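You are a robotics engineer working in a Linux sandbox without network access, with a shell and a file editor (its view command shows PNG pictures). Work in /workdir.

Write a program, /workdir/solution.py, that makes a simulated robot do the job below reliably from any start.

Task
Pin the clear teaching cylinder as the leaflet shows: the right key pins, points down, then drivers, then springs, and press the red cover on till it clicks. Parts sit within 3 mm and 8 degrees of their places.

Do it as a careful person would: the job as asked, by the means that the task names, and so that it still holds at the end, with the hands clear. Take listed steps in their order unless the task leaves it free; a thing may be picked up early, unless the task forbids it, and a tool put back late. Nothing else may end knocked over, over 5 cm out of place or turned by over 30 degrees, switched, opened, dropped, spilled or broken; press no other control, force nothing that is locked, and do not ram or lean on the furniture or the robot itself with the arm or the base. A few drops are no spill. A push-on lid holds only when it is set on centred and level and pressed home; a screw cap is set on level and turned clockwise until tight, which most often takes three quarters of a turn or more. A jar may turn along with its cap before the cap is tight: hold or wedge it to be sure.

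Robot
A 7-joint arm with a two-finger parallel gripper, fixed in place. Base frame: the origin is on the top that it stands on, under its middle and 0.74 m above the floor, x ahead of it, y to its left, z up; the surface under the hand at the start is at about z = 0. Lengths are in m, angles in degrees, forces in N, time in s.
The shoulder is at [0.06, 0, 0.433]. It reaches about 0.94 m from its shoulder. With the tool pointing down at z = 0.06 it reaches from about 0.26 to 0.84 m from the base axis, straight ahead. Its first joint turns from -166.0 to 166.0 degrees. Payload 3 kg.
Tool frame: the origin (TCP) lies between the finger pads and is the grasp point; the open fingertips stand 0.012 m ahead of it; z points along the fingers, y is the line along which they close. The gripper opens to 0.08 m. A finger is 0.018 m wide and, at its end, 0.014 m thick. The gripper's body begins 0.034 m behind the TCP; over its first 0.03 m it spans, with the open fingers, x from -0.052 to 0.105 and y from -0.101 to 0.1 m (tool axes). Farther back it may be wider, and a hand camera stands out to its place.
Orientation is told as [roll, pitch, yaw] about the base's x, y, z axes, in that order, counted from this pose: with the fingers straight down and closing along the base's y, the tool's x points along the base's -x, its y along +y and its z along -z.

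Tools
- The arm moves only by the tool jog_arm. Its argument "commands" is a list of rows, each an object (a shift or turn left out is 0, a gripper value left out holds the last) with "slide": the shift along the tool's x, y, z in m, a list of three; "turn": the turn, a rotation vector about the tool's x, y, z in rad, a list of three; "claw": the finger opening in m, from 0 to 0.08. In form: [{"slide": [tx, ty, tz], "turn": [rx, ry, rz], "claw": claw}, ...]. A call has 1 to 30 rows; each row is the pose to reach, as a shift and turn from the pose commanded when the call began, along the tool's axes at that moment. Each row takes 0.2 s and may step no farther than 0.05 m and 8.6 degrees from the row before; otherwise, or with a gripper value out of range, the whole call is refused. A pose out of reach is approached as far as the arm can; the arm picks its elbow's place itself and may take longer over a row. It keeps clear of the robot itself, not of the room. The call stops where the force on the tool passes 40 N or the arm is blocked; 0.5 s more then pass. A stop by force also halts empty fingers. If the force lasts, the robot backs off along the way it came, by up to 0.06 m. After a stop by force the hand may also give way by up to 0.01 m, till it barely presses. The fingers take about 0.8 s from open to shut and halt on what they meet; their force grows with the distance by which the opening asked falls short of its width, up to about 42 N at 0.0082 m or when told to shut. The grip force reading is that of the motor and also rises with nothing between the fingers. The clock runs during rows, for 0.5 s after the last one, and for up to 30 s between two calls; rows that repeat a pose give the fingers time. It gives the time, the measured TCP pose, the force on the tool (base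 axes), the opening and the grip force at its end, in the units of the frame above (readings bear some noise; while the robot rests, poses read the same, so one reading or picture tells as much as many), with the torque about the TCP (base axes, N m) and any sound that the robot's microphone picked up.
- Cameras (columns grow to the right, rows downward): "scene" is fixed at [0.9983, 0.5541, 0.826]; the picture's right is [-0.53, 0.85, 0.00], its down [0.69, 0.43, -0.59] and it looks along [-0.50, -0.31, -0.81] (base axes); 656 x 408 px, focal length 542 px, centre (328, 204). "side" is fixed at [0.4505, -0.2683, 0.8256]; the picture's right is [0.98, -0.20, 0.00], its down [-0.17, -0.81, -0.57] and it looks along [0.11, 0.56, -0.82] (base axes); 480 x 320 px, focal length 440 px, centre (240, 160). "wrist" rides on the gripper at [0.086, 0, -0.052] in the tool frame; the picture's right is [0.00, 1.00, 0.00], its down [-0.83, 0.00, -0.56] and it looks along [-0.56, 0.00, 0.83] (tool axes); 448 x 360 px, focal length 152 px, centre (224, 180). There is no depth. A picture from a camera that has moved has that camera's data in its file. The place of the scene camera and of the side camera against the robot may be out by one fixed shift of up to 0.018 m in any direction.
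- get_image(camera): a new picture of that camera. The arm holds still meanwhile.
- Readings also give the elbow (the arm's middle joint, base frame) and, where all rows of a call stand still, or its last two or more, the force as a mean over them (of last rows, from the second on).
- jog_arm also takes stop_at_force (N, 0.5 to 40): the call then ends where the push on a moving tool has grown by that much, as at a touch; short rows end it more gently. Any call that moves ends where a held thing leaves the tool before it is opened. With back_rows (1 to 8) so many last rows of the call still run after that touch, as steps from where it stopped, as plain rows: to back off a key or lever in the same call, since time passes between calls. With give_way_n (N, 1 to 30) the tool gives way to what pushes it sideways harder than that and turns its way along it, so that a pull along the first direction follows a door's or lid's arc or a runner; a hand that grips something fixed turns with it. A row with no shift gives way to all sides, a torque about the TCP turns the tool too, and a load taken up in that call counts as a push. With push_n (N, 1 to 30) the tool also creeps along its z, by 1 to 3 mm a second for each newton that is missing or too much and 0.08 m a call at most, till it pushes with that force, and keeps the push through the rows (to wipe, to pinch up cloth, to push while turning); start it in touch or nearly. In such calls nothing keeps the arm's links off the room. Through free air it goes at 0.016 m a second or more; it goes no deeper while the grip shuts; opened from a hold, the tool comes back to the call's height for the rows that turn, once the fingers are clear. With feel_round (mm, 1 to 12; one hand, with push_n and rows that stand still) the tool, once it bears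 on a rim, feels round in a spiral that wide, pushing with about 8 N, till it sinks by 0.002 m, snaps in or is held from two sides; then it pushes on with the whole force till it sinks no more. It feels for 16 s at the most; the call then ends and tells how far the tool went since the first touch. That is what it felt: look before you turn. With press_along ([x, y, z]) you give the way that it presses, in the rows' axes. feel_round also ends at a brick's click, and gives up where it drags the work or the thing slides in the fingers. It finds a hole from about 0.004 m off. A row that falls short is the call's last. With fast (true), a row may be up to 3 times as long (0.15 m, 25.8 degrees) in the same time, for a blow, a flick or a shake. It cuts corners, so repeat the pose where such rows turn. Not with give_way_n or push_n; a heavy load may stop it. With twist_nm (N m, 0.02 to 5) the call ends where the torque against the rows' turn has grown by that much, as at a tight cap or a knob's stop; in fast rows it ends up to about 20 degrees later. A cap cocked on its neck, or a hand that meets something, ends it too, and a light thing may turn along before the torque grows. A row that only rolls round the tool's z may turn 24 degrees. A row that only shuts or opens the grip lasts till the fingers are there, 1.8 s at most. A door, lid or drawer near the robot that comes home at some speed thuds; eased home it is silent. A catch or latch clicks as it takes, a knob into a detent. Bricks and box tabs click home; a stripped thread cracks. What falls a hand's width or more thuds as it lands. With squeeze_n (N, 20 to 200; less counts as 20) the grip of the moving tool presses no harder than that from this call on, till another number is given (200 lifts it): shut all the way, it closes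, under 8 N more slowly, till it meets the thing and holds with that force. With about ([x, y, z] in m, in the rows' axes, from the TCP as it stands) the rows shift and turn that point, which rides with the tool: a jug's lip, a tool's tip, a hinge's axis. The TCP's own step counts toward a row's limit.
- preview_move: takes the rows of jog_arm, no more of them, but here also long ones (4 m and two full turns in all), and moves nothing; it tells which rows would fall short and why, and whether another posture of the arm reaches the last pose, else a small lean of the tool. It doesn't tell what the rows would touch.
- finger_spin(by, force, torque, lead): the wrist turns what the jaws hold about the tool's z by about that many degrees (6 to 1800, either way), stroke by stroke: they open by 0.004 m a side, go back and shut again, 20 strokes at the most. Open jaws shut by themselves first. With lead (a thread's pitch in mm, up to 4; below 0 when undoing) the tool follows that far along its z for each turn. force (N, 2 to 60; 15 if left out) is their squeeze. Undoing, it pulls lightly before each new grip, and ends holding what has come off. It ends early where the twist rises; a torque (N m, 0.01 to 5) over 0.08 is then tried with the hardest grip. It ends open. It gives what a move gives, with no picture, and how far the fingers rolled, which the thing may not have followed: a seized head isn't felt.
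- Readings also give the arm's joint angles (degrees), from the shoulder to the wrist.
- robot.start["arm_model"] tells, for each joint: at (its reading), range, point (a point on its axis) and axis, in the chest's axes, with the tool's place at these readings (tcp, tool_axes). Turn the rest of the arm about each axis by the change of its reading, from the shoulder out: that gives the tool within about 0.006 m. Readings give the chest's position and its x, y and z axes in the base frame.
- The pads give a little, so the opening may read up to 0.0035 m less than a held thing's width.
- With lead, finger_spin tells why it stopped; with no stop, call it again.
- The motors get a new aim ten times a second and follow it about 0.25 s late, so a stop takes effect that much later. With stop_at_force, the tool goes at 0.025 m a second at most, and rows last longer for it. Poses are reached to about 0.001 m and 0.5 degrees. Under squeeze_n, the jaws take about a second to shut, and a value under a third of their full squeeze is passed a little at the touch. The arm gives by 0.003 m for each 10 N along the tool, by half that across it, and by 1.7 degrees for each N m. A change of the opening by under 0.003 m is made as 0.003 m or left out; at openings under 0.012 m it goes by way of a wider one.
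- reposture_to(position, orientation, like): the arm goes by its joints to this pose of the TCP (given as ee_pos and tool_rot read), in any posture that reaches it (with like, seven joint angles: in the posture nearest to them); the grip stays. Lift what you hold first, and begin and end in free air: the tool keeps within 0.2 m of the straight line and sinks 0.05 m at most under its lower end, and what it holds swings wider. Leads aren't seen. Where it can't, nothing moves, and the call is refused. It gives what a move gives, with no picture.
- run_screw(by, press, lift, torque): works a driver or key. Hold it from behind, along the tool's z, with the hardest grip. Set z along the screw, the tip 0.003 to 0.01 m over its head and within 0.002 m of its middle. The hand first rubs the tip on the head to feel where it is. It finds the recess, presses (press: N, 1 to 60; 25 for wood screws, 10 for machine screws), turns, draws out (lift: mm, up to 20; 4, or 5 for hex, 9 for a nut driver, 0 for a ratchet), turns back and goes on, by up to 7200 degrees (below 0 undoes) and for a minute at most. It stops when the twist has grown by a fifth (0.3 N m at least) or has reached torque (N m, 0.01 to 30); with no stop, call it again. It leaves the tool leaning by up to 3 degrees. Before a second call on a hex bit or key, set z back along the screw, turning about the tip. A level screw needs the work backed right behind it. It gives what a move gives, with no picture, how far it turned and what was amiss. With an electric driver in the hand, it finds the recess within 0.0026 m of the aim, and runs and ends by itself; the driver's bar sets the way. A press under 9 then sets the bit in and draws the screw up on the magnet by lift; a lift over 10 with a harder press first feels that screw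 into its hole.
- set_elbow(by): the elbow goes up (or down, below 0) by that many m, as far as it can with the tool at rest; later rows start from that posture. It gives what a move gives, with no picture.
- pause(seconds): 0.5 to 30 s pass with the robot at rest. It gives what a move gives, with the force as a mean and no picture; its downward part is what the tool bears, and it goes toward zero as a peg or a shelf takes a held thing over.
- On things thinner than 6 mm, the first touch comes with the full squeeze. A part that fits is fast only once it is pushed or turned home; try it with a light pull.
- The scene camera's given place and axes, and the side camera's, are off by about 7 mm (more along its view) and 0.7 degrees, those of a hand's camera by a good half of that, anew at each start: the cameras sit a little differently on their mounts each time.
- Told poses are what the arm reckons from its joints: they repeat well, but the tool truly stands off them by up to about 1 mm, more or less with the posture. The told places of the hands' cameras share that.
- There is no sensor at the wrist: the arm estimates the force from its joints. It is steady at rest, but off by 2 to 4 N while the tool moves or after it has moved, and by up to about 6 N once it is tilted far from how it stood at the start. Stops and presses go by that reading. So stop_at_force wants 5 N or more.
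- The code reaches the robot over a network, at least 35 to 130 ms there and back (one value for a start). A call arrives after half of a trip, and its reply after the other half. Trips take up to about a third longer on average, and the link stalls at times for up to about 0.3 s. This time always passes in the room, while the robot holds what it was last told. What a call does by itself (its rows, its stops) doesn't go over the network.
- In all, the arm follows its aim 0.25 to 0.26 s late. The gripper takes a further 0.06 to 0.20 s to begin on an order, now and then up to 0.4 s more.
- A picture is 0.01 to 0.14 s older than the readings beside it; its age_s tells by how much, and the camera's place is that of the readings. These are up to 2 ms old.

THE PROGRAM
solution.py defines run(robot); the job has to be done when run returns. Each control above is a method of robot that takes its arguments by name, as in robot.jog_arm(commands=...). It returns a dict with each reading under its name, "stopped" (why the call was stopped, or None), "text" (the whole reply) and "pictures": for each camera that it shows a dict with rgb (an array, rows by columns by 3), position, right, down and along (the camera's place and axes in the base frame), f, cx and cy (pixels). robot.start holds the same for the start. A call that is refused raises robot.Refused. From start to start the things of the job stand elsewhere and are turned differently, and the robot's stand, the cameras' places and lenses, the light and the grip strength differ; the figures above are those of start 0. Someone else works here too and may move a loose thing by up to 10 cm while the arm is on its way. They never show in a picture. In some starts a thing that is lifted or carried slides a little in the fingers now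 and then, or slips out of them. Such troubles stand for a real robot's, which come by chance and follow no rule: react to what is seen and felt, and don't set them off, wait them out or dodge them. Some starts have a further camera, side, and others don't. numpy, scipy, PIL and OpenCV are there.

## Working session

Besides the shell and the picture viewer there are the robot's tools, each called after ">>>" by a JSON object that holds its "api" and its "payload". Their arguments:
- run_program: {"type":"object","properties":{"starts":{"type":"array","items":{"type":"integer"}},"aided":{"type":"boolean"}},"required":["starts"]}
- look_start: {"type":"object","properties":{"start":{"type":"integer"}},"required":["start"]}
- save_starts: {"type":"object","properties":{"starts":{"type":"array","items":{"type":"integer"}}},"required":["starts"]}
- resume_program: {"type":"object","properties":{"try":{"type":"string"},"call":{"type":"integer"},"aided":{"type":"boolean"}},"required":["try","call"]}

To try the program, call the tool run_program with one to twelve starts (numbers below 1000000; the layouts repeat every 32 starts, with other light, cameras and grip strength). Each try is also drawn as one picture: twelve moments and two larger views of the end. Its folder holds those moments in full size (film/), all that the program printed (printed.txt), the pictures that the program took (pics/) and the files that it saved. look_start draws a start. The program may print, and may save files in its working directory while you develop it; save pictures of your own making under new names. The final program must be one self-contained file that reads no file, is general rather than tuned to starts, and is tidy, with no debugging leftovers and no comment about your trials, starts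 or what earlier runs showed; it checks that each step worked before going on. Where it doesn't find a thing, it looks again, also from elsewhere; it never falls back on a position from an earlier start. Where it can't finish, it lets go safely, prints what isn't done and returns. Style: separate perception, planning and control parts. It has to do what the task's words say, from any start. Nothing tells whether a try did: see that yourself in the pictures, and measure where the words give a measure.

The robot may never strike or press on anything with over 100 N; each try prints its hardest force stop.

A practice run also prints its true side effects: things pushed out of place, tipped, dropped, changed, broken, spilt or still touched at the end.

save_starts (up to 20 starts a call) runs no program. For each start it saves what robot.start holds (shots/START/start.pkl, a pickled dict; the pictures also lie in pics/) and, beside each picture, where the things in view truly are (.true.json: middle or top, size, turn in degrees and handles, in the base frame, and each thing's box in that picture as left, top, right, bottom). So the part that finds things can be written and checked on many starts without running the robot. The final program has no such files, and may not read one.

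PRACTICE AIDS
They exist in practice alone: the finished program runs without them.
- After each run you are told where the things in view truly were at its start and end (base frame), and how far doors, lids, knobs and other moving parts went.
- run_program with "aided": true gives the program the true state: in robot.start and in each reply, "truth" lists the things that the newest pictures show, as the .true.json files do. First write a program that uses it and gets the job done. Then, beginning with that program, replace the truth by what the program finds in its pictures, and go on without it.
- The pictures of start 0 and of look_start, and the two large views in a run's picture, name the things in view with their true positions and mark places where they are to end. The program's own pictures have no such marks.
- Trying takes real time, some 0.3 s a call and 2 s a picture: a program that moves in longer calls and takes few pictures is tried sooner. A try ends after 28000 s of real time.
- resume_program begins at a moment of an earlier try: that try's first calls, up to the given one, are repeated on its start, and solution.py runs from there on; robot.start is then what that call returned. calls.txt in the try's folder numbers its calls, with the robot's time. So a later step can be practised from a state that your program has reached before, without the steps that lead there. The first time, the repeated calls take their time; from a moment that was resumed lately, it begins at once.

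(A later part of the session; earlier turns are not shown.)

>>> {"api": "run_program", "payload": {"starts": [214,215,216,217,218,219,220,221,222,223,224,225], "aided": false}}

```text
start 214: the program ran to its end; ended at 643 s after 367 calls; force stops 0; side effects: none; picture: runs/056_start214/film.png
truly, at the start (base frame, m): green key pin middle [0.319, 0.478, 0.018], turned -137.0 degrees; brass driver pin middle [0.493, 0.638, 0.015], turned -133.0 degrees; pin spring middle [0.23, 0.497, 0.012], turned -41.0 degrees; red key pin middle [0.383, 0.538, 0.015], turned -137.0 degrees; brass driver pin middle [0.523, 0.609, 0.015], turned -133.0 degrees; pin spring middle [0.221, 0.394, 0.016], turned -135.0 degrees; purple key pin middle [0.333, 0.56, 0.021], turned -137.0 degrees; brass driver pin middle [0.554, 0.58, 0.015], turned -133.0 degrees; pin spring middle [0.268, 0.402, 0.012], turned -135.0 degrees; yellow key pin middle [0.351, 0.508, 0.017], turned -137.0 degrees; brass driver pin middle [0.585, 0.552, 0.015], turned -133.0 degrees; pin spring middle [0.386, 0.276, 0.012], turned 162.0 degrees; blue key pin middle [0.342, 0.661, 0.016], turned -90.0 degrees; brass driver pin middle [0.553, 0.416, 0.011], turned -46.0 degrees; pin spring middle [0.366, 0.196, 0.012], turned -136.0 degrees; red spring cover middle [0.103, 0.326, 0.008], turned 66.0 degrees
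truly, at the end (base frame, m): green key pin middle [0.431, 0.448, 0.067], turned -146.0 degrees; brass driver pin middle [0.386, 0.404, 0.092], turned -80.0 degrees; pin spring middle [0.431, 0.448, 0.115], turned 32.0 degrees; red key pin middle [0.416, 0.434, 0.07], turned -149.0 degrees; pin spring middle [0.401, 0.419, 0.115], turned -124.0 degrees; purple key pin middle [0.401, 0.419, 0.064], turned -102.0 degrees; pin spring middle [0.371, 0.39, 0.115], turned 147.0 degrees; yellow key pin middle [0.386, 0.405, 0.069], turned -145.0 degrees; pin spring middle [0.416, 0.434, 0.115], turned 161.0 degrees; blue key pin middle [0.371, 0.389, 0.066], turned -57.0 degrees; pin spring middle [0.386, 0.404, 0.115], turned -147.0 degrees; red spring cover middle [0.401, 0.42, 0.129], turned 44.0 degrees; teaching cylinder middle [0.416, 0.434, 0.064], turned -135.0 degrees; pink key pin middle [0.301, 0.53, 0.023], turned -137.0 degrees; orange key pin middle [0.416, 0.568, 0.014], turned -137.0 degrees; numbered pin rack middle [0.348, 0.544, 0.006], turned -137.0 degrees
Done: the key pins, drivers and springs are in, and the cover has clicked.

start 215: the program ran to its end; ended at 642 s after 366 calls; force stops 1, the hardest at 40 N; side effects: none; picture: runs/056_start215/film.png
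truly, at the start (base frame, m): green key pin middle [0.67, 0.255, 0.018], turned 40.0 degrees; brass driver pin middle [0.436, 0.166, 0.015], turned 67.0 degrees; pin spring middle [0.808, 0.276, 0.012], turned -156.0 degrees; red key pin middle [0.603, 0.198, 0.015], turned 40.0 degrees; brass driver pin middle [0.397, 0.183, 0.015], turned 67.0 degrees; pin spring middle [0.733, 0.349, 0.016], turned 45.0 degrees; purple key pin middle [0.652, 0.174, 0.021], turned 40.0 degrees; brass driver pin middle [0.359, 0.199, 0.015], turned 67.0 degrees; pin spring middle [0.704, 0.378, 0.016], turned 45.0 degrees; yellow key pin middle [0.637, 0.227, 0.017], turned 40.0 degrees; brass driver pin middle [0.32, 0.216, 0.015], turned 67.0 degrees; pin spring middle [0.674, 0.408, 0.016], turned 45.0 degrees; blue key pin middle [0.482, 0.074, 0.016], turned -157.0 degrees; brass driver pin middle [0.281, 0.233, 0.015], turned 67.0 degrees; pin spring middle [0.567, 0.485, 0.012], turned -90.0 degrees; red spring cover middle [0.741, 0.471, 0.008], turned 109.0 degrees
truly, at the end (base frame, m): green key pin middle [0.52, 0.286, 0.067], turned 73.0 degrees; brass driver pin middle [0.579, 0.346, 0.092], turned -7.0 degrees; pin spring middle [0.519, 0.286, 0.115], turned 138.0 degrees; red key pin middle [0.534, 0.301, 0.07], turned 81.0 degrees; brass driver pin middle [0.565, 0.331, 0.092], turned 145.0 degrees; pin spring middle [0.55, 0.316, 0.115], turned 119.0 degrees; purple key pin middle [0.55, 0.316, 0.064], turned 129.0 degrees; brass driver pin middle [0.534, 0.301, 0.092], turned 145.0 degrees; pin spring middle [0.564, 0.331, 0.115], turned 120.0 degrees; yellow key pin middle [0.564, 0.33, 0.069], turned 78.0 degrees; brass driver pin middle [0.55, 0.316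, 0.092], turned 134.0 degrees; pin spring middle [0.535, 0.301, 0.115], turned -30.0 degrees; blue key pin middle [0.579, 0.346, 0.066], turned -56.0 degrees; brass driver pin middle [0.52, 0.286, 0.092], turned 122.0 degrees; pin spring middle [0.579, 0.346, 0.115], turned -15.0 degrees; red spring cover middle [0.55, 0.316, 0.129], turned -135.0 degrees
Done: the key pins, drivers and springs are in, and the cover has clicked.

start 216: the program ran to its end; ended at 613 s after 364 calls; force stops 1, the hardest at 40 N; side effects: none; picture: runs/056_start216/film.png
truly, at the start (base frame, m): green key pin middle [0.268, 0.531, 0.018], turned 88.0 degrees; brass driver pin middle [0.291, 0.274, 0.015], turned 109.0 degrees; pin spring middle [0.271, 0.683, 0.012], turned -135.0 degrees; red key pin middle [0.265, 0.443, 0.015], turned 88.0 degrees; brass driver pin middle [0.251, 0.261, 0.015], turned 109.0 degrees; pin spring middle [0.263, 0.603, 0.016], turned 81.0 degrees; purple key pin middle [0.386, 0.553, 0.017], turned 2.0 degrees; brass driver pin middle [0.212, 0.247, 0.015], turned 109.0 degrees; pin spring middle [0.222, 0.609, 0.016], turned 81.0 degrees; yellow key pin middle [0.267, 0.487, 0.017], turned 88.0 degrees; brass driver pin middle [0.172, 0.234, 0.015], turned 109.0 degrees; pin spring middle [0.18, 0.615, 0.016], turned 81.0 degrees; blue key pin middle [0.385, 0.399, 0.016], turned -127.0 degrees; brass driver pin middle [0.132, 0.22, 0.015], turned 109.0 degrees; pin spring middle [0.066, 0.483, 0.012], turned 72.0 degrees; red spring cover middle [0.093, 0.701, 0.008], turned 177.0 degrees
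truly, at the end (base frame, m): green key pin middle [0.165, 0.422, 0.067], turned 86.0 degrees; brass driver pin middle [0.165, 0.507, 0.092], turned 33.0 degrees; pin spring middle [0.165, 0.423, 0.115], turned -60.0 degrees; red key pin middle [0.165, 0.444, 0.07], turned 104.0 degrees; brass driver pin middle [0.166, 0.464, 0.092], turned -150.0 degrees; pin spring middle [0.165, 0.443, 0.115], turned 168.0 degrees; purple key pin middle [0.165, 0.464, 0.064], turned 101.0 degrees; brass driver pin middle [0.165, 0.423, 0.092], turned 33.0 degrees; pin spring middle [0.165, 0.465, 0.115], turned 163.0 degrees; yellow key pin middle [0.165, 0.485, 0.069], turned 105.0 degrees; brass driver pin middle [0.165, 0.486, 0.092], turned -175.0 degrees; pin spring middle [0.166, 0.507, 0.115], turned -2.0 degrees; blue key pin middle [0.166, 0.507, 0.066], turned -30.0 degrees; brass driver pin middle [0.165, 0.443, 0.092], turned -144.0 degrees; pin spring middle [0.165, 0.485, 0.115], turned 73.0 degrees; red spring cover middle [0.165, 0.464, 0.128], turned 90.0 degrees
Done: the key pins, drivers and springs are in, and the cover has clicked.

start 217: the program ran to its end; ended at 703 s after 408 calls; force stops 3, the hardest at 40 N; side effects: none; picture: runs/056_start217/film.png
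truly, at the start (base frame, m): green key pin middle [0.527, 0.3, 0.018], turned 44.0 degrees; brass driver pin middle [0.442, 0.068, 0.015], turned 47.0 degrees; pin spring middle [0.705, 0.316, 0.012], turned 37.0 degrees; red key pin middle [0.463, 0.239, 0.015], turned 44.0 degrees; brass driver pin middle [0.411, 0.097, 0.015], turned 47.0 degrees; pin spring middle [0.638, 0.502, 0.012], turned -172.0 degrees; purple key pin middle [0.619, 0.216, 0.017], turned -82.0 degrees; brass driver pin middle [0.381, 0.126, 0.015], turned 47.0 degrees; pin spring middle [0.592, 0.406, 0.016], turned 48.0 degrees; yellow key pin middle [0.495, 0.27, 0.017], turned 44.0 degrees; brass driver pin middle [0.35, 0.155, 0.015], turned 47.0 degrees; pin spring middle [0.618, 0.457, 0.012], turned -137.0 degrees; blue key pin middle [0.551, 0.144, 0.016], turned -57.0 degrees; brass driver pin middle [0.297, 0.25, 0.011], turned 105.0 degrees; pin spring middle [0.479, 0.48, 0.012], turned 179.0 degrees; red spring cover middle [0.737, 0.455, 0.008], turned -21.0 degrees
truly, at the end (base frame, m): green key pin middle [0.414, 0.323, 0.067], turned 58.0 degrees; brass driver pin middle [0.429, 0.338, 0.092], turned 169.0 degrees; pin spring middle [0.43, 0.337, 0.115], turned 120.0 degrees; red key pin middle [0.43, 0.338, 0.07], turned 42.0 degrees; brass driver pin middle [0.474, 0.382, 0.092], turned 138.0 degrees; pin spring middle [0.444, 0.352, 0.115], turned -77.0 degrees; purple key pin middle [0.444, 0.353, 0.064], turned 11.0 degrees; brass driver pin middle [0.46, 0.367, 0.092], turned 126.0 degrees; pin spring middle [0.414, 0.322, 0.115], turned 128.0 degrees; yellow key pin middle [0.459, 0.368, 0.069], turned 40.0 degrees; brass driver pin middle [0.415, 0.323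, 0.092], turned 126.0 degrees; pin spring middle [0.459, 0.367, 0.115], turned -68.0 degrees; blue key pin middle [0.474, 0.382, 0.066], turned 34.0 degrees; brass driver pin middle [0.445, 0.353, 0.092], turned 82.0 degrees; pin spring middle [0.474, 0.382, 0.115], turned -176.0 degrees; red spring cover middle [0.445, 0.353, 0.129], turned 45.0 degrees
Done: the key pins, drivers and springs are in, and the cover has clicked.

start 218: the program ran to its end; ended at 1503 s after 850 calls; force stops 3, the hardest at 40 N; side effects: none; picture: runs/056_start218/film.png
truly, at the start (base frame, m): green key pin middle [0.579, 0.305, 0.014], turned 124.0 degrees; brass driver pin middle [0.422, -0.02, 0.015], turned 31.0 degrees; pin spring middle [0.661, 0.294, 0.016], turned 45.0 degrees; red key pin middle [0.485, 0.169, 0.015], turned 41.0 degrees; brass driver pin middle [0.4, 0.016, 0.015], turned 31.0 degrees; pin spring middle [0.632, 0.324, 0.016], turned 45.0 degrees; purple key pin middle [0.571, 0.081, 0.017], turned -179.0 degrees; brass driver pin middle [0.379, 0.052, 0.015], turned 31.0 degrees; pin spring middle [0.602, 0.354, 0.016], turned 45.0 degrees; yellow key pin middle [0.518, 0.197, 0.017], turned 41.0 degrees; brass driver pin middle [0.357, 0.088, 0.015], turned 31.0 degrees; pin spring middle [0.547, 0.345, 0.012], turned -114.0 degrees; blue key pin middle [0.525, 0.05, 0.016], turned -3.0 degrees; brass driver pin middle [0.336, 0.124, 0.015], turned 31.0 degrees; pin spring middle [0.364, 0.344, 0.012], turned -6.0 degrees; red spring cover middle [0.631, 0.484, 0.008], turned 132.0 degrees
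truly, at the end (base frame, m): green key pin middle [0.413, 0.25, 0.067], turned 101.0 degrees; brass driver pin middle [0.412, 0.249, 0.092], turned -35.0 degrees; pin spring middle [0.428, 0.265, 0.115], turned 124.0 degrees; red key pin middle [0.427, 0.264, 0.07], turned 58.0 degrees; brass driver pin middle [0.471, 0.309, 0.092], turned -40.0 degrees; pin spring middle [0.413, 0.25, 0.115], turned 131.0 degrees; purple key pin middle [0.442, 0.28, 0.064], turned -78.0 degrees; brass driver pin middle [0.457, 0.295, 0.092], turned 123.0 degrees; pin spring middle [0.442, 0.28, 0.115], turned 120.0 degrees; yellow key pin middle [0.457, 0.295, 0.069], turned 36.0 degrees; brass driver pin middle [0.442, 0.28, 0.092], turned 125.0 degrees; pin spring middle [0.457, 0.294, 0.115], turned 164.0 degrees; blue key pin middle [0.472, 0.309, 0.066], turned 108.0 degrees; brass driver pin middle [0.428, 0.264, 0.092], turned 124.0 degrees; pin spring middle [0.472, 0.309, 0.115], turned -23.0 degrees; red spring cover middle [0.596, 0.421, 0.008], turned 135.0 degrees
Stopped: the cover could not be put on. Not done: the cover.

start 219: the program ran to its end; ended at 678 s after 396 calls; force stops 5, the hardest at 40 N; side effects: none; picture: runs/056_start219/film.png
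truly, at the start (base frame, m): green key pin middle [0.638, 0.309, 0.018], turned 41.0 degrees; brass driver pin middle [0.465, 0.065, 0.015], turned 28.0 degrees; pin spring middle [0.738, 0.281, 0.012], turned 56.0 degrees; red key pin middle [0.571, 0.252, 0.015], turned 41.0 degrees; brass driver pin middle [0.445, 0.102, 0.015], turned 28.0 degrees; pin spring middle [0.766, 0.431, 0.012], turned -165.0 degrees; purple key pin middle [0.62, 0.228, 0.021], turned 41.0 degrees; brass driver pin middle [0.425, 0.139, 0.015], turned 28.0 degrees; pin spring middle [0.641, 0.381, 0.012], turned 147.0 degrees; yellow key pin middle [0.604, 0.281, 0.017], turned 41.0 degrees; brass driver pin middle [0.406, 0.177, 0.015], turned 28.0 degrees; pin spring middle [0.639, 0.443, 0.016], turned 45.0 degrees; blue key pin middle [0.578, 0.105, 0.016], turned 126.0 degrees; brass driver pin middle [0.386, 0.214, 0.015], turned 28.0 degrees; pin spring middle [0.431, 0.508, 0.012], turned 85.0 degrees; red spring cover middle [0.671, 0.56, 0.008], turned 135.0 degrees
truly, at the end (base frame, m): green key pin middle [0.485, 0.324, 0.067], turned 56.0 degrees; brass driver pin middle [0.545, 0.383, 0.092], turned 121.0 degrees; pin spring middle [0.515, 0.353, 0.115], turned 152.0 degrees; red key pin middle [0.501, 0.338, 0.07], turned 59.0 degrees; brass driver pin middle [0.53, 0.368, 0.092], turned 126.0 degrees; pin spring middle [0.485, 0.324, 0.115], turned -75.0 degrees; purple key pin middle [0.515, 0.353, 0.064], turned 124.0 degrees; brass driver pin middle [0.485, 0.323, 0.092], turned 110.0 degrees; pin spring middle [0.544, 0.383, 0.115], turned -126.0 degrees; yellow key pin middle [0.53, 0.368, 0.069], turned 54.0 degrees; brass driver pin middle [0.516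, 0.353, 0.092], turned 103.0 degrees; pin spring middle [0.5, 0.338, 0.115], turned -21.0 degrees; blue key pin middle [0.545, 0.382, 0.066], turned -137.0 degrees; brass driver pin middle [0.5, 0.339, 0.092], turned 76.0 degrees; pin spring middle [0.53, 0.369, 0.115], turned 90.0 degrees; red spring cover middle [0.515, 0.353, 0.129], turned 45.0 degrees
Done: the key pins, drivers and springs are in, and the cover has clicked.

start 220: the program ran to its end; ended at 911 s after 512 calls; force stops 1, the hardest at 40 N; side effects: none; picture: runs/056_start220/film.png
truly, at the start (base frame, m): green key pin middle [0.553, 0.246, 0.018], turned 45.0 degrees; brass driver pin middle [0.31, 0.033, 0.015], turned 22.0 degrees; pin spring middle [0.708, 0.242, 0.012], turned -174.0 degrees; red key pin middle [0.49, 0.184, 0.015], turned 45.0 degrees; brass driver pin middle [0.295, 0.072, 0.015], turned 22.0 degrees; pin spring middle [0.68, 0.413, 0.012], turned -164.0 degrees; purple key pin middle [0.541, 0.164, 0.021], turned 45.0 degrees; brass driver pin middle [0.279, 0.111, 0.015], turned 22.0 degrees; pin spring middle [0.601, 0.321, 0.016], turned 38.0 degrees; yellow key pin middle [0.521, 0.215, 0.017], turned 45.0 degrees; brass driver pin middle [0.263, 0.15, 0.015], turned 22.0 degrees; pin spring middle [0.61, 0.404, 0.012], turned -37.0 degrees; blue key pin middle [0.57, 0.111, 0.016], turned -38.0 degrees; brass driver pin middle [0.248, 0.189, 0.015], turned 22.0 degrees; pin spring middle [0.497, 0.435, 0.012], turned -65.0 degrees; red spring cover middle [0.728, 0.51, 0.008], turned 62.0 degrees
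truly, at the end (base frame, m): green key pin middle [0.414, 0.252, 0.067], turned 45.0 degrees; brass driver pin middle [0.474, 0.312, 0.092], turned -56.0 degrees; pin spring middle [0.474, 0.311, 0.115], turned 74.0 degrees; red key pin middle [0.429, 0.267, 0.07], turned 53.0 degrees; brass driver pin middle [0.444, 0.282, 0.092], turned 129.0 degrees; pin spring middle [0.458, 0.297, 0.115], turned -93.0 degrees; purple key pin middle [0.444, 0.282, 0.064], turned 102.0 degrees; brass driver pin middle [0.458, 0.297, 0.092], turned 103.0 degrees; yellow key pin middle [0.458, 0.296, 0.069], turned 46.0 degrees; brass driver pin middle [0.429, 0.267, 0.092], turned -24.0 degrees; pin spring middle [0.429, 0.267, 0.115], turned 33.0 degrees; blue key pin middle [0.474, 0.312, 0.066], turned 58.0 degrees; brass driver pin middle [0.414, 0.252, 0.092], turned 103.0 degrees; pin spring middle [0.443, 0.282, 0.115], turned 25.0 degrees; red spring cover middle [0.443, 0.282, 0.128], turned 45.0 degrees; teaching cylinder middle [0.429, 0.267, 0.064], turned 45.0 degrees
Done: the key pins, drivers and springs are in, and the cover has clicked.

start 221: the program ran to its end; ended at 886 s after 491 calls; force stops 0; side effects: none; picture: runs/056_start221/film.png
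truly, at the start (base frame, m): green key pin middle [0.618, -0.321, 0.018], turned 0.0 degrees; brass driver pin middle [0.398, -0.412, 0.015], turned 8.0 degrees; pin spring middle [0.729, -0.439, 0.012], turned 162.0 degrees; red key pin middle [0.53, -0.322, 0.015], turned 0.0 degrees; brass driver pin middle [0.392, -0.37, 0.015], turned 8.0 degrees; pin spring middle [0.711, -0.316, 0.016], turned 2.0 degrees; purple key pin middle [0.609, -0.435, 0.017], turned -24.0 degrees; brass driver pin middle [0.386, -0.329, 0.015], turned 8.0 degrees; pin spring middle [0.664, -0.271, 0.007], turned -103.0 degrees; yellow key pin middle [0.574, -0.321, 0.017], turned 0.0 degrees; brass driver pin middle [0.38, -0.287, 0.015], turned 8.0 degrees; pin spring middle [0.672, -0.251, 0.007], turned -64.0 degrees; blue key pin middle [0.528, -0.427, 0.016], turned 145.0 degrees; brass driver pin middle [0.375, -0.246, 0.015], turned 8.0 degrees; pin spring middle [0.705, -0.19, 0.016], turned 2.0 degrees; red spring cover middle [0.817, -0.26, 0.008], turned 74.0 degrees
truly, at the end (base frame, m): green key pin middle [0.52, -0.214, 0.067], turned 10.0 degrees; brass driver pin middle [0.52, -0.214, 0.092], turned -60.0 degrees; pin spring middle [0.52, -0.214, 0.115], turned 79.0 degrees; red key pin middle [0.541, -0.214, 0.07], turned 0.0 degrees; brass driver pin middle [0.604, -0.214, 0.092], turned -57.0 degrees; pin spring middle [0.562, -0.215, 0.115], turned 116.0 degrees; purple key pin middle [0.562, -0.214, 0.064], turned -104.0 degrees; brass driver pin middle [0.541, -0.213, 0.092], turned 102.0 degrees; pin spring middle [0.582, -0.214, 0.115], turned -163.0 degrees; yellow key pin middle [0.582, -0.214, 0.069], turned 26.0 degrees; brass driver pin middle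 [0.561, -0.214, 0.092], turned 102.0 degrees; pin spring middle [0.604, -0.214, 0.115], turned 45.0 degrees; blue key pin middle [0.604, -0.215, 0.066], turned 74.0 degrees; brass driver pin middle [0.583, -0.214, 0.092], turned -66.0 degrees; red spring cover middle [0.562, -0.214, 0.128], turned 0.0 degrees; teaching cylinder middle [0.541, -0.214, 0.064], turned 0.0 degrees
Done: the key pins, drivers and springs are in, and the cover has clicked.

start 222: the program ran to its end; ended at 588 s after 370 calls; force stops 0; side effects: none; picture: runs/056_start222/film.png
truly, at the start (base frame, m): green key pin middle [0.581, 0.288, 0.018], turned 45.0 degrees; brass driver pin middle [0.399, 0.091, 0.015], turned 31.0 degrees; pin spring middle [0.723, 0.269, 0.012], turned -38.0 degrees; red key pin middle [0.52, 0.225, 0.015], turned 45.0 degrees; brass driver pin middle [0.378, 0.128, 0.015], turned 31.0 degrees; pin spring middle [0.659, 0.356, 0.016], turned 44.0 degrees; purple key pin middle [0.638, 0.18, 0.017], turned -139.0 degrees; brass driver pin middle [0.357, 0.164, 0.015], turned 31.0 degrees; pin spring middle [0.623, 0.336, 0.012], turned -66.0 degrees; yellow key pin middle [0.551, 0.257, 0.017], turned 45.0 degrees; brass driver pin middle [0.335, 0.2, 0.015], turned 31.0 degrees; pin spring middle [0.601, 0.417, 0.016], turned 44.0 degrees; blue key pin middle [0.478, 0.072, 0.016], turned 168.0 degrees; brass driver pin middle [0.266, 0.272, 0.011], turned -69.0 degrees; pin spring middle [0.572, 0.447, 0.016], turned 44.0 degrees; red spring cover middle [0.744, 0.381, 0.008], turned 132.0 degrees
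truly, at the end (base frame, m): green key pin middle [0.451, 0.289, 0.067], turned 46.0 degrees; brass driver pin middle [0.481, 0.318, 0.092], turned 123.0 degrees; pin spring middle [0.451, 0.289, 0.115], turned 41.0 degrees; red key pin middle [0.466, 0.303, 0.07], turned 46.0 degrees; brass driver pin middle [0.466, 0.304, 0.092], turned 114.0 degrees; purple key pin middle [0.481, 0.318, 0.064], turned -59.0 degrees; brass driver pin middle [0.51, 0.347, 0.092], turned 102.0 degrees; pin spring middle [0.511, 0.348, 0.115], turned 31.0 degrees; yellow key pin middle [0.495, 0.333, 0.069], turned 46.0 degrees; brass driver pin middle [0.495, 0.333, 0.092], turned 101.0 degrees; blue key pin middle [0.511, 0.347, 0.066], turned -100.0 degrees; brass driver pin middle [0.451, 0.289, 0.092], turned -8.0 degrees; red spring cover middle [0.481, 0.318, 0.128], turned 45.0 degrees; teaching cylinder middle [0.466, 0.303, 0.064], turned 45.0 degrees; orange key pin middle [0.488, 0.194, 0.014], turned 46.0 degrees; pink key pin middle [0.601, 0.238, 0.023], turned 46.0 degrees
Done: the key pins, drivers and springs are in, and the cover has clicked.

start 223: the program ran to its end; ended at 573 s after 359 calls; force stops 0; side effects: none; picture: runs/056_start223/film.png
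truly, at the start (base frame, m): green key pin middle [0.547, 0.24, 0.018], turned 46.0 degrees; brass driver pin middle [0.384, -0.003, 0.015], turned 29.0 degrees; pin spring middle [0.646, 0.381, 0.012], turned -129.0 degrees; red key pin middle [0.486, 0.176, 0.015], turned 46.0 degrees; brass driver pin middle [0.363, 0.034, 0.015], turned 29.0 degrees; pin spring middle [0.609, 0.26, 0.007], turned 131.0 degrees; purple key pin middle [0.537, 0.158, 0.021], turned 46.0 degrees; brass driver pin middle [0.343, 0.07, 0.015], turned 29.0 degrees; pin spring middle [0.555, 0.316, 0.007], turned 128.0 degrees; yellow key pin middle [0.516, 0.208, 0.017], turned 46.0 degrees; brass driver pin middle [0.323, 0.107, 0.015], turned 29.0 degrees; pin spring middle [0.568, 0.373, 0.016], turned 45.0 degrees; blue key pin middle [0.534, 0.076, 0.016], turned -94.0 degrees; brass driver pin middle [0.288, 0.241, 0.011], turned -147.0 degrees; pin spring middle [0.4, 0.413, 0.012], turned -40.0 degrees; red spring cover middle [0.618, 0.472, 0.008], turned 94.0 degrees
truly, at the end (base frame, m): green key pin middle [0.414, 0.252, 0.067], turned 57.0 degrees; brass driver pin middle [0.459, 0.296, 0.092], turned -45.0 degrees; red key pin middle [0.429, 0.266, 0.07], turned 48.0 degrees; brass driver pin middle [0.474, 0.311, 0.092], turned -48.0 degrees; pin spring middle [0.414, 0.252, 0.115], turned -60.0 degrees; purple key pin middle [0.444, 0.281, 0.064], turned 101.0 degrees; brass driver pin middle [0.444, 0.282, 0.092], turned -49.0 degrees; yellow key pin middle [0.459, 0.296, 0.069], turned 45.0 degrees; brass driver pin middle [0.429, 0.266, 0.092], turned 122.0 degrees; blue key pin middle [0.474, 0.311, 0.066], turned 7.0 degrees; brass driver pin middle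 [0.414, 0.252, 0.092], turned 146.0 degrees; red spring cover middle [0.444, 0.281, 0.128], turned 45.0 degrees; teaching cylinder middle [0.429, 0.267, 0.064], turned 45.0 degrees; orange key pin middle [0.456, 0.145, 0.014], turned 46.0 degrees; pink key pin middle [0.568, 0.19, 0.023], turned 46.0 degrees; numbered pin rack middle [0.522, 0.173, 0.006], turned 46.0 degrees
Done: the key pins, drivers and springs are in, and the cover has clicked.

start 224: the program ran to its end; ended at 566 s after 362 calls; force stops 1, the hardest at 40 N; side effects: none; picture: runs/056_start224/film.png
truly, at the start (base frame, m): green key pin middle [0.558, 0.313, 0.018], turned 45.0 degrees; brass driver pin middle [0.33, 0.094, 0.015], turned 20.0 degrees; pin spring middle [0.684, 0.303, 0.012], turned 45.0 degrees; red key pin middle [0.496, 0.251, 0.015], turned 45.0 degrees; brass driver pin middle [0.316, 0.133, 0.015], turned 20.0 degrees; pin spring middle [0.637, 0.242, 0.012], turned 179.0 degrees; purple key pin middle [0.53, 0.118, 0.017], turned 90.0 degrees; brass driver pin middle [0.302, 0.173, 0.015], turned 20.0 degrees; pin spring middle [0.594, 0.425, 0.016], turned 42.0 degrees; yellow key pin middle [0.527, 0.282, 0.017], turned 45.0 degrees; brass driver pin middle [0.288, 0.212, 0.015], turned 20.0 degrees; pin spring middle [0.563, 0.393, 0.012], turned -92.0 degrees; blue key pin middle [0.562, 0.153, 0.016], turned -22.0 degrees; brass driver pin middle [0.273, 0.252, 0.015], turned 20.0 degrees; pin spring middle [0.485, 0.511, 0.012], turned -103.0 degrees; red spring cover middle [0.629, 0.53, 0.008], turned 116.0 degrees
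truly, at the end (base frame, m): green key pin middle [0.416, 0.324, 0.067], turned 45.0 degrees; brass driver pin middle [0.476, 0.384, 0.092], turned 124.0 degrees; pin spring middle [0.416, 0.324, 0.115], turned 124.0 degrees; red key pin middle [0.431, 0.338, 0.07], turned 44.0 degrees; brass driver pin middle [0.461, 0.368, 0.092], turned 108.0 degrees; pin spring middle [0.431, 0.338, 0.115], turned -159.0 degrees; purple key pin middle [0.445, 0.353, 0.064], turned 172.0 degrees; brass driver pin middle [0.431, 0.338, 0.092], turned 96.0 degrees; pin spring middle [0.446, 0.353, 0.115], turned 113.0 degrees; yellow key pin middle [0.46, 0.368, 0.069], turned 45.0 degrees; brass driver pin middle [0.445, 0.353, 0.092], turned 76.0 degrees; pin spring middle [0.475, 0.384, 0.115], turned -8.0 degrees; blue key pin middle [0.475, 0.383, 0.066], turned 69.0 degrees; brass driver pin middle [0.416, 0.323, 0.092], turned 98.0 degrees; pin spring middle [0.461, 0.369, 0.115], turned -88.0 degrees; red spring cover middle [0.445, 0.353, 0.128], turned 45.0 degrees
Done: the key pins, drivers and springs are in, and the cover has clicked.

start 225: the program ran to its end; ended at 707 s after 404 calls; force stops 4, the hardest at 40 N; side effects: none; picture: runs/056_start225/film.png
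truly, at the start (base frame, m): green key pin middle [0.616, -0.323, 0.018], turned 0.0 degrees; brass driver pin middle [0.338, -0.368, 0.015], turned -16.0 degrees; pin spring middle [0.613, -0.442, 0.012], turned 24.0 degrees; red key pin middle [0.528, -0.323, 0.015], turned 0.0 degrees; brass driver pin middle [0.349, -0.327, 0.015], turned -16.0 degrees; pin spring middle [0.723, -0.386, 0.016], turned 1.0 degrees; purple key pin middle [0.567, -0.438, 0.017], turned -107.0 degrees; brass driver pin middle [0.361, -0.287, 0.015], turned -16.0 degrees; pin spring middle [0.722, -0.344, 0.016], turned 1.0 degrees; yellow key pin middle [0.572, -0.323, 0.017], turned 0.0 degrees; brass driver pin middle [0.372, -0.247, 0.015], turned -16.0 degrees; pin spring middle [0.721, -0.302, 0.016], turned 1.0 degrees; blue key pin middle [0.454, -0.414, 0.016], turned 135.0 degrees; brass driver pin middle [0.383, -0.206, 0.015], turned -16.0 degrees; pin spring middle [0.734, -0.161, 0.012], turned -85.0 degrees; red spring cover middle [0.847, -0.271, 0.008], turned 158.0 degrees
truly, at the end (base frame, m): green key pin middle [0.514, -0.215, 0.067], turned 0.0 degrees; brass driver pin middle [0.598, -0.214, 0.092], turned -79.0 degrees; pin spring middle [0.578, -0.214, 0.115], turned -43.0 degrees; red key pin middle [0.536, -0.214, 0.07], turned 1.0 degrees; brass driver pin middle [0.536, -0.215, 0.092], turned -79.0 degrees; pin spring middle [0.515, -0.215, 0.115], turned 93.0 degrees; purple key pin middle [0.556, -0.214, 0.064], turned 156.0 degrees; brass driver pin middle [0.577, -0.214, 0.092], turned -84.0 degrees; yellow key pin middle [0.577, -0.214, 0.069], turned 4.0 degrees; brass driver pin middle [0.557, -0.214, 0.092], turned -101.0 degrees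; pin spring middle [0.556, -0.214, 0.115], turned 83.0 degrees; blue key pin middle [0.598, -0.214, 0.066], turned 53.0 degrees; brass driver pin middle [0.514, -0.214, 0.092], turned -68.0 degrees; red spring cover middle [0.557, -0.214, 0.128], turned -180.0 degrees; teaching cylinder middle [0.536, -0.214, 0.064], turned 0.0 degrees; orange key pin middle [0.484, -0.323, 0.014], turned 0.0 degrees
Done: the key pins, drivers and springs are in, and the cover has clicked.
```

```bash
cd /workdir; cp solution.py final_b.py; cmp solution.py runs/056_start218/solution.py && echo same; python3 ver.py 056; cp v/a.png v/ver056.png; ls runs/056_start218 runs/056_start218/film; ls runs/056_start218/pics | grep -c png; cat runs/056_start218/printed.txt; sed -n '330,420p' runs/056_start218/calls.txt | tr '\n' ';'
```

```text
same
runs/056_start218:
calls.txt
film
film.png
pics
printed.txt
solution.py

runs/056_start218/film:
00_0s.png
01_40s.png
02_106s.png
03_154s.png
04_214s.png
05_297s.png
06_430s.png
07_613s.png
08_928s.png
09_1103s.png
10_1295s.png
11_1503s.png
265
Stopped: the cover could not be put on. Not done: the cover.
330 539.5 s jog_arm;331 540.6 s reposture_to;332 543.7 s jog_arm;333 544.9 s reposture_to;334 545.0 s get_image;335 547.6 s jog_arm;336 549.7 s jog_arm;337 555.7 s jog_arm;338 557.1 s jog_arm;339 558.1 s jog_arm;340 558.2 s get_image;341 562.0 s jog_arm;342 563.2 s reposture_to;343 564.2 s jog_arm;344 564.3 s get_image;345 565.2 s jog_arm;346 566.6 s jog_arm;347 568.1 s jog_arm;348 568.2 s get_image;349 571.2 s jog_arm;350 572.4 s jog_arm;351 574.3 s jog_arm;352 577.3 s jog_arm;353 577.3 s get_image;354 579.9 s jog_arm;355 582.7 s jog_arm;356 584.1 s jog_arm;357 585.0 s jog_arm;358 585.1 s get_image;359 590.7 s jog_arm;360 592.0 s reposture_to;361 593.1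 s reposture_to;362 595.9 s jog_arm;363 597.0 s reposture_to;364 597.1 s get_image;365 598.5 s jog_arm;366 599.8 s jog_arm;367 599.9 s get_image;368 602.9 s jog_arm;369 603.8 s jog_arm;370 605.8 s jog_arm;371 607.2 s jog_arm;372 607.2 s get_image;373 609.6 s jog_arm;374 613.0 s jog_arm;375 614.0 s jog_arm;376 615.0 s jog_arm;377 615.0 s get_image;378 618.6 s jog_arm;379 619.8 s reposture_to;380 622.8 s jog_arm;381 623.9 s reposture_to;382 625.6 s jog_arm;383 625.6 s get_image;384 628.6 s jog_arm;385 630.1 s jog_arm;386 632.1 s jog_arm;387 633.6 s jog_arm;388 634.4 s jog_arm;389 635.5 s jog_arm;390 636.5 s jog_arm;391 638.8 s jog_arm;392 640.1 s reposture_to;393 640.2 s get_image;394 644.2 s jog_arm;395 645.4 s reposture_to;396 645.4 s get_image;397 646.9 s jog_arm;398 647.0 s get_image;399 648.2 s jog_arm;400 648.2 s get_image;401 649.6 s jog_arm;402 649.6 s get_image;403 651.2 s jog_arm;404 651.3 s get_image;405 652.7 s jog_arm;406 652.7 s get_image;407 653.9 s jog_arm;408 653.9 s get_image;409 655.3 s jog_arm;410 655.4 s get_image;411 658.8 s jog_arm;412 659.9 s reposture_to;413 662.1 s jog_arm;414 663.2 s reposture_to;415 663.3 s get_image;416 667.2 s jog_arm;417 668.8 s jog_arm;418 668.9 s get_image;419 694.0 s jog_arm;420 695.1 s reposture_to;
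```

View /workdir/runs/056_start218/film.png

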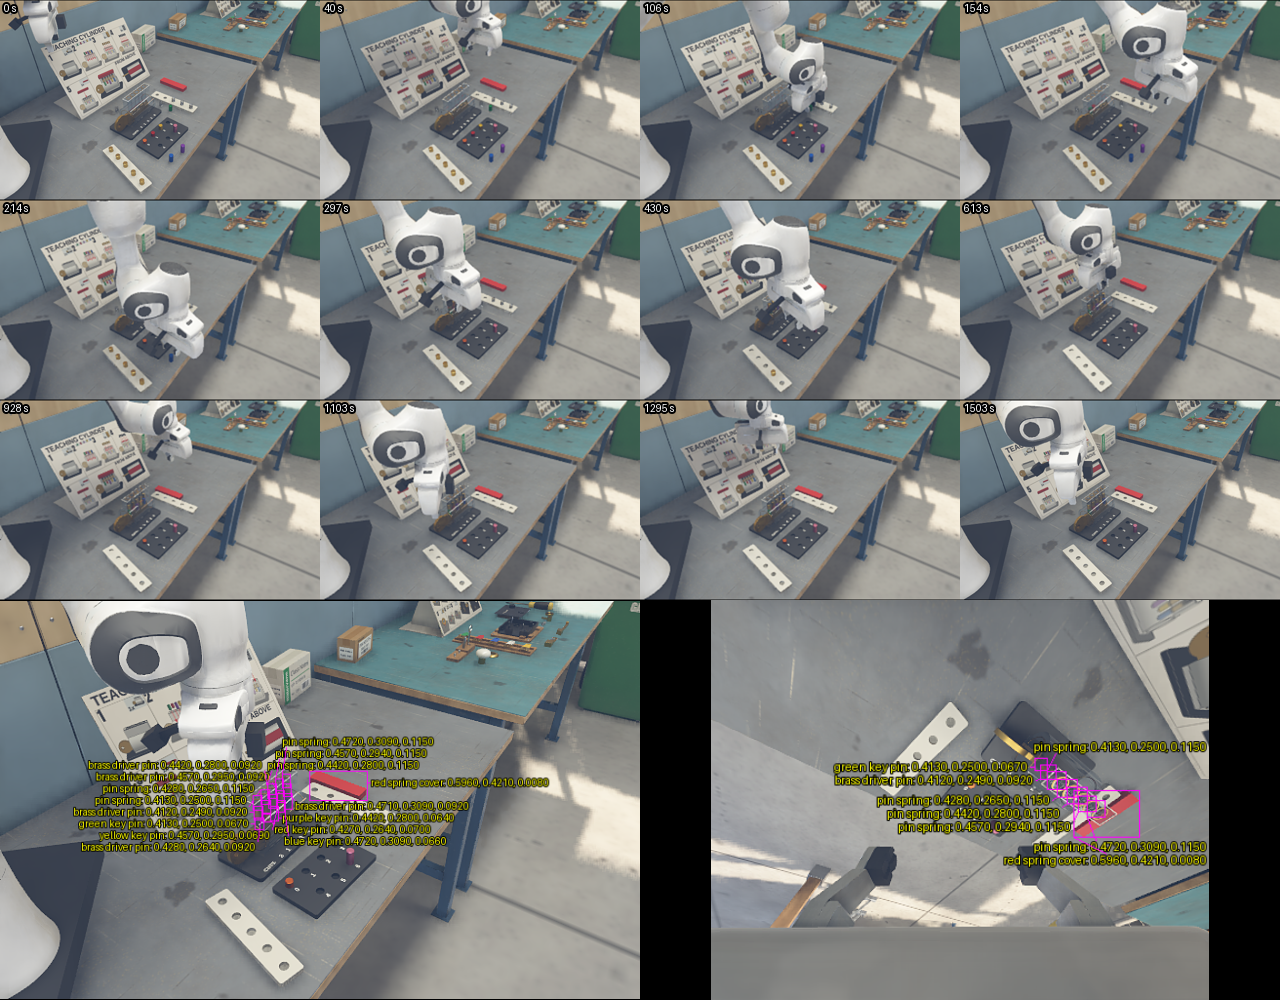

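```bash
cd /workdir; ls; cmp solution.py final_b.py && echo same; ls runs | tail -30; cat src/q_job.py | wc -l
```

```text
__pycache__
bench117.py
body.py
body_a1.py
body_a2.py
body_c.py
body_d.py
body_n.py
body_r.py
body_s.py
body_t.py
body_u.py
body_v.py
body_w.py
body_x.py
build.sh
data.py
dev.py
devlog.py
devtrace.py
e1.py
e2.py
e3.py
ed.py
final_a.py
final_b.py
geo.py
kin.py
lib0.py
mont.py
pics
rep.py
runs
sh.py
shots
solution.py
src
src_024
src_043
src_048
src_052
src_053
src_055
start0
t1.py
t10.py
t100.py
t101.py
t102.py
t103.py
t104.py
t105.py
t106.py
t107.py
t108.py
t109.py
t11.py
t110.py
t111.py
t112.py
t113.py
t114.py
t115.py
t116.py
t117.py
t118.py
t119.py
t12.py
t120.py
t121.py
t122.py
t123.py
t124.py
t125.py
t126.py
t127.py
t128.py
t129.py
t13.py
t130.py
t131.py
t132.py
t2.py
t20.py
t21.py
t22.py
t23.py
t24.py
t25.py
t26.py
t27.py
t28.py
t29.py
t3.py
t30.py
t31.py
t32.py
t33.py
t34.py
t35.py
t36.py
t37.py
t38.py
t39.py
t4.py
t40.py
t41.py
t42.py
t43.py
t44.py
t45.py
t46.py
t47.py
t48.py
t49.py
t5.py
t50.py
t51.py
t52.py
t53.py
t54.py
t55.py
t56.py
t57.py
t58.py
t59.py
t6.py
t60.py
t61.py
t62.py
t63.py
t64.py
t65.py
t66.py
t67.py
t68.py
t69.py
t7.py
t70.py
t71.py
t72.py
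t73.py
t74.py
t75.py
t76.py
t77.py
t78.py
t79.py
t8.py
t80.py
t81.py
t82.py
t83.py
t84.py
t85.py
t86.py
t87.py
t88.py
t89.py
t9.py
t90.py
t91.py
t92.py
t93.py
t94.py
t95.py
t96.py
t97.py
t98.py
t99.py
t_cal.py
t_cal2.py
tab.py
tw.py
up.py
v
ver.py
same
054_start197
054_start198
054_start199
054_start200
054_start201
054_start202
055_start199
055_start203
055_start204
055_start205
055_start206
055_start207
055_start208
055_start209
055_start210
055_start211
055_start212
055_start213
056_start214
056_start215
056_start216
056_start217
056_start218
056_start219
056_start220
056_start221
056_start222
056_start223
056_start224
056_start225
477
```

View /workdir/v/ver056.png

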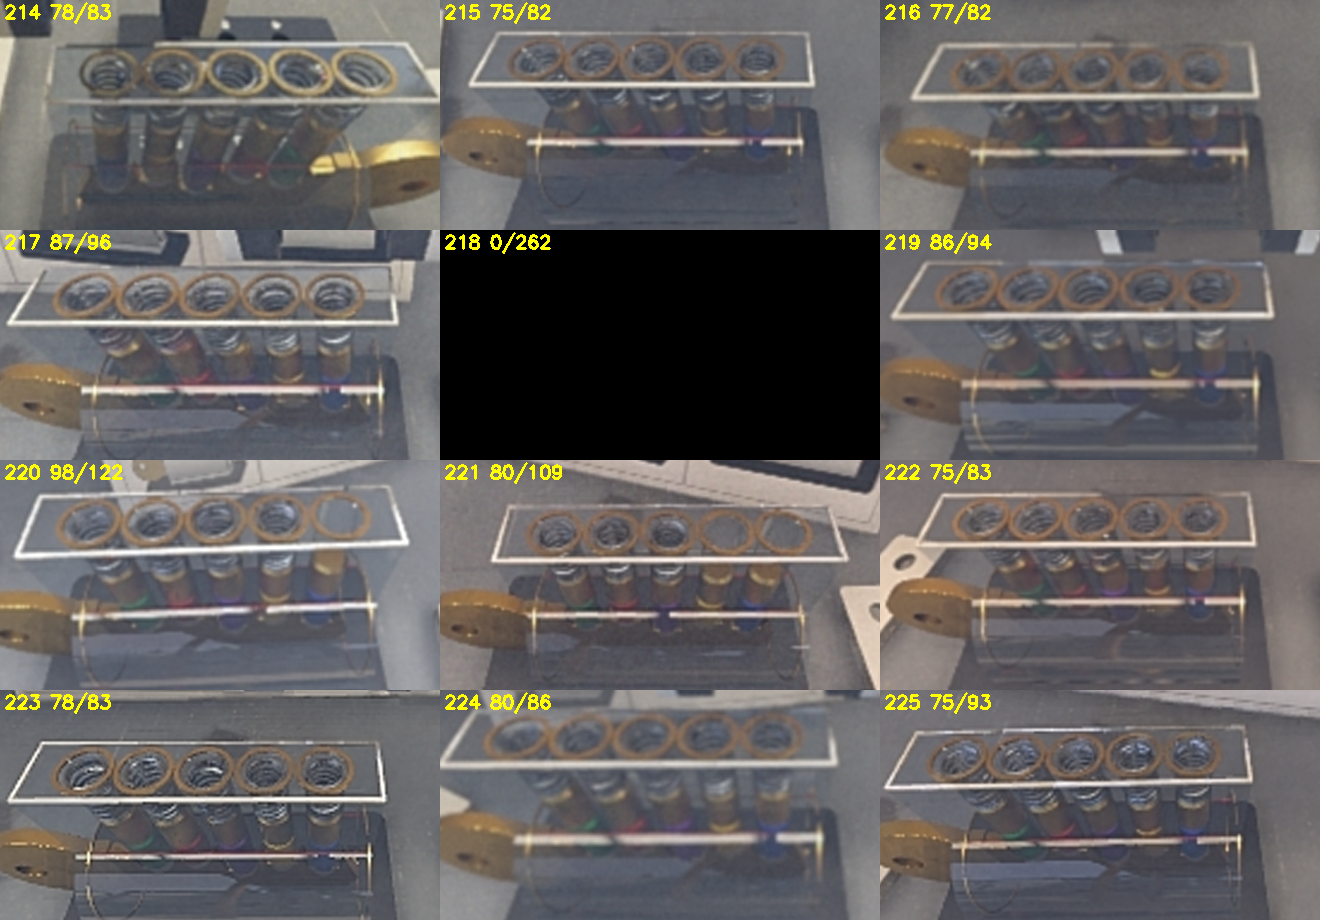

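```bash
cd /workdir; cat ver.py; for s in 218 220 221; do echo == $s; ls runs/056_start$s; cat runs/056_start$s/printed.txt | tail -5; ls runs/056_start$s/pics | tail -40 | tr '\n' ' '; done
```

```text
"""Sheet of the last look at the chambers before the cover, from a try's pics."""
import sys,glob,json,re,cv2,numpy as np,os
run=sys.argv[1];T=[]
for d in sorted(glob.glob(f'runs/{run}_start*'),key=lambda d:int(d.split('start')[1])):
    P=sorted(glob.glob(d+'/pics/*_wrist.png'),key=lambda f:int(os.path.basename(f).split('_')[0]))
    C=[json.load(open(f[:-4]+'.json')) for f in P]
    row=np.array(C[-1]['along'][:2]);row/=np.linalg.norm(row);c0=C[-1]['position'][:2]+.086*row;side=np.array([-row[1],row[0]])
    def crop(i,z):
        c=C[i];im=cv2.imread(P[i]);v=np.r_[c0,z]-c['position'];x,y,w=(v@np.array(c[k]) for k in('right','down','along'))
        px,py=x/w*c['f']+c['cx'],y/w*c['f']+c['cy']
        M=np.array([[-2.4,0,2.4*px+220],[0,-2.4,2.4*py+105]])
        return cv2.warpAffine(im,M,(440,230),flags=cv2.INTER_CUBIC)
    near=[i for i,c in enumerate(C) if abs((c['position'][:2]-c0)@row)<.06 and .06<abs((c['position'][:2]-c0)@side)<.115 and .19<c['position'][2]<.25 and abs(np.array(c['right'][:2])@row)>.9]
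    a=crop(near[-1],.10) if near else np.zeros((230,440,3),np.uint8)
    cv2.putText(a,d.split('start')[1]+' %d/%d'%((near or [0])[-1],len(C)-1),(4,18),0,.6,(0,255,255),2);T.append(a)
n=3
T+=[T[0]*0]*(-len(T)%n)
cv2.imwrite('v/a.png',np.vstack([np.hstack(T[i:i+n]) for i in range(0,len(T),n)]))
== 218
calls.txt
film
film.png
pics
printed.txt
solution.py
Stopped: the cover could not be put on. Not done: the cover.
854_wrist.json 854_wrist.png 856_wrist.json 856_wrist.png 858_wrist.json 858_wrist.png 861_wrist.json 861_wrist.png 863_wrist.json 863_wrist.png 865_wrist.json 865_wrist.png 870_wrist.json 870_wrist.png 874_wrist.json 874_wrist.png 879_wrist.json 879_wrist.png 882_wrist.json 882_wrist.png 884_wrist.json 884_wrist.png 886_wrist.json 886_wrist.png 888_wrist.json 888_wrist.png 890_wrist.json 890_wrist.png 892_wrist.json 892_wrist.png 894_wrist.json 894_wrist.png 896_wrist.json 896_wrist.png 898_wrist.json 898_wrist.png 900_wrist.json 900_wrist.png 904_wrist.json 904_wrist.png == 220
calls.txt
film
film.png
pics
printed.txt
solution.py
Done: the key pins, drivers and springs are in, and the cover has clicked.
471_wrist.json 471_wrist.png 473_wrist.json 473_wrist.png 475_wrist.json 475_wrist.png 477_wrist.json 477_wrist.png 480_wrist.json 480_wrist.png 482_wrist.json 482_wrist.png 484_wrist.json 484_wrist.png 488_wrist.json 488_wrist.png 493_wrist.json 493_wrist.png 496_wrist.json 496_wrist.png 500_wrist.json 500_wrist.png 513_wrist.json 513_wrist.png 518_wrist.json 518_wrist.png 525_wrist.json 525_wrist.png 530_wrist.json 530_wrist.png 535_wrist.json 535_wrist.png 540_wrist.json 540_wrist.png 544_wrist.json 544_wrist.png 549_wrist.json 549_wrist.png 558_wrist.json 558_wrist.png == 221
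calls.txt
film
film.png
pics
printed.txt
solution.py
Done: the key pins, drivers and springs are in, and the cover has clicked.
414_wrist.json 414_wrist.png 419_wrist.json 419_wrist.png 423_wrist.json 423_wrist.png 430_wrist.json 430_wrist.png 434_wrist.json 434_wrist.png 444_wrist.json 444_wrist.png 449_wrist.json 449_wrist.png 455_wrist.json 455_wrist.png 460_wrist.json 460_wrist.png 472_wrist.json 472_wrist.png 477_wrist.json 477_wrist.png 489_wrist.json 489_wrist.png 494_wrist.json 494_wrist.png 502_wrist.json 502_wrist.png 507_wrist.json 507_wrist.png 512_wrist.json 512_wrist.png 518_wrist.json 518_wrist.png 522_wrist.json 522_wrist.png 528_wrist.json 528_wrist.png 537_wrist.json 537_wrist.png 
```

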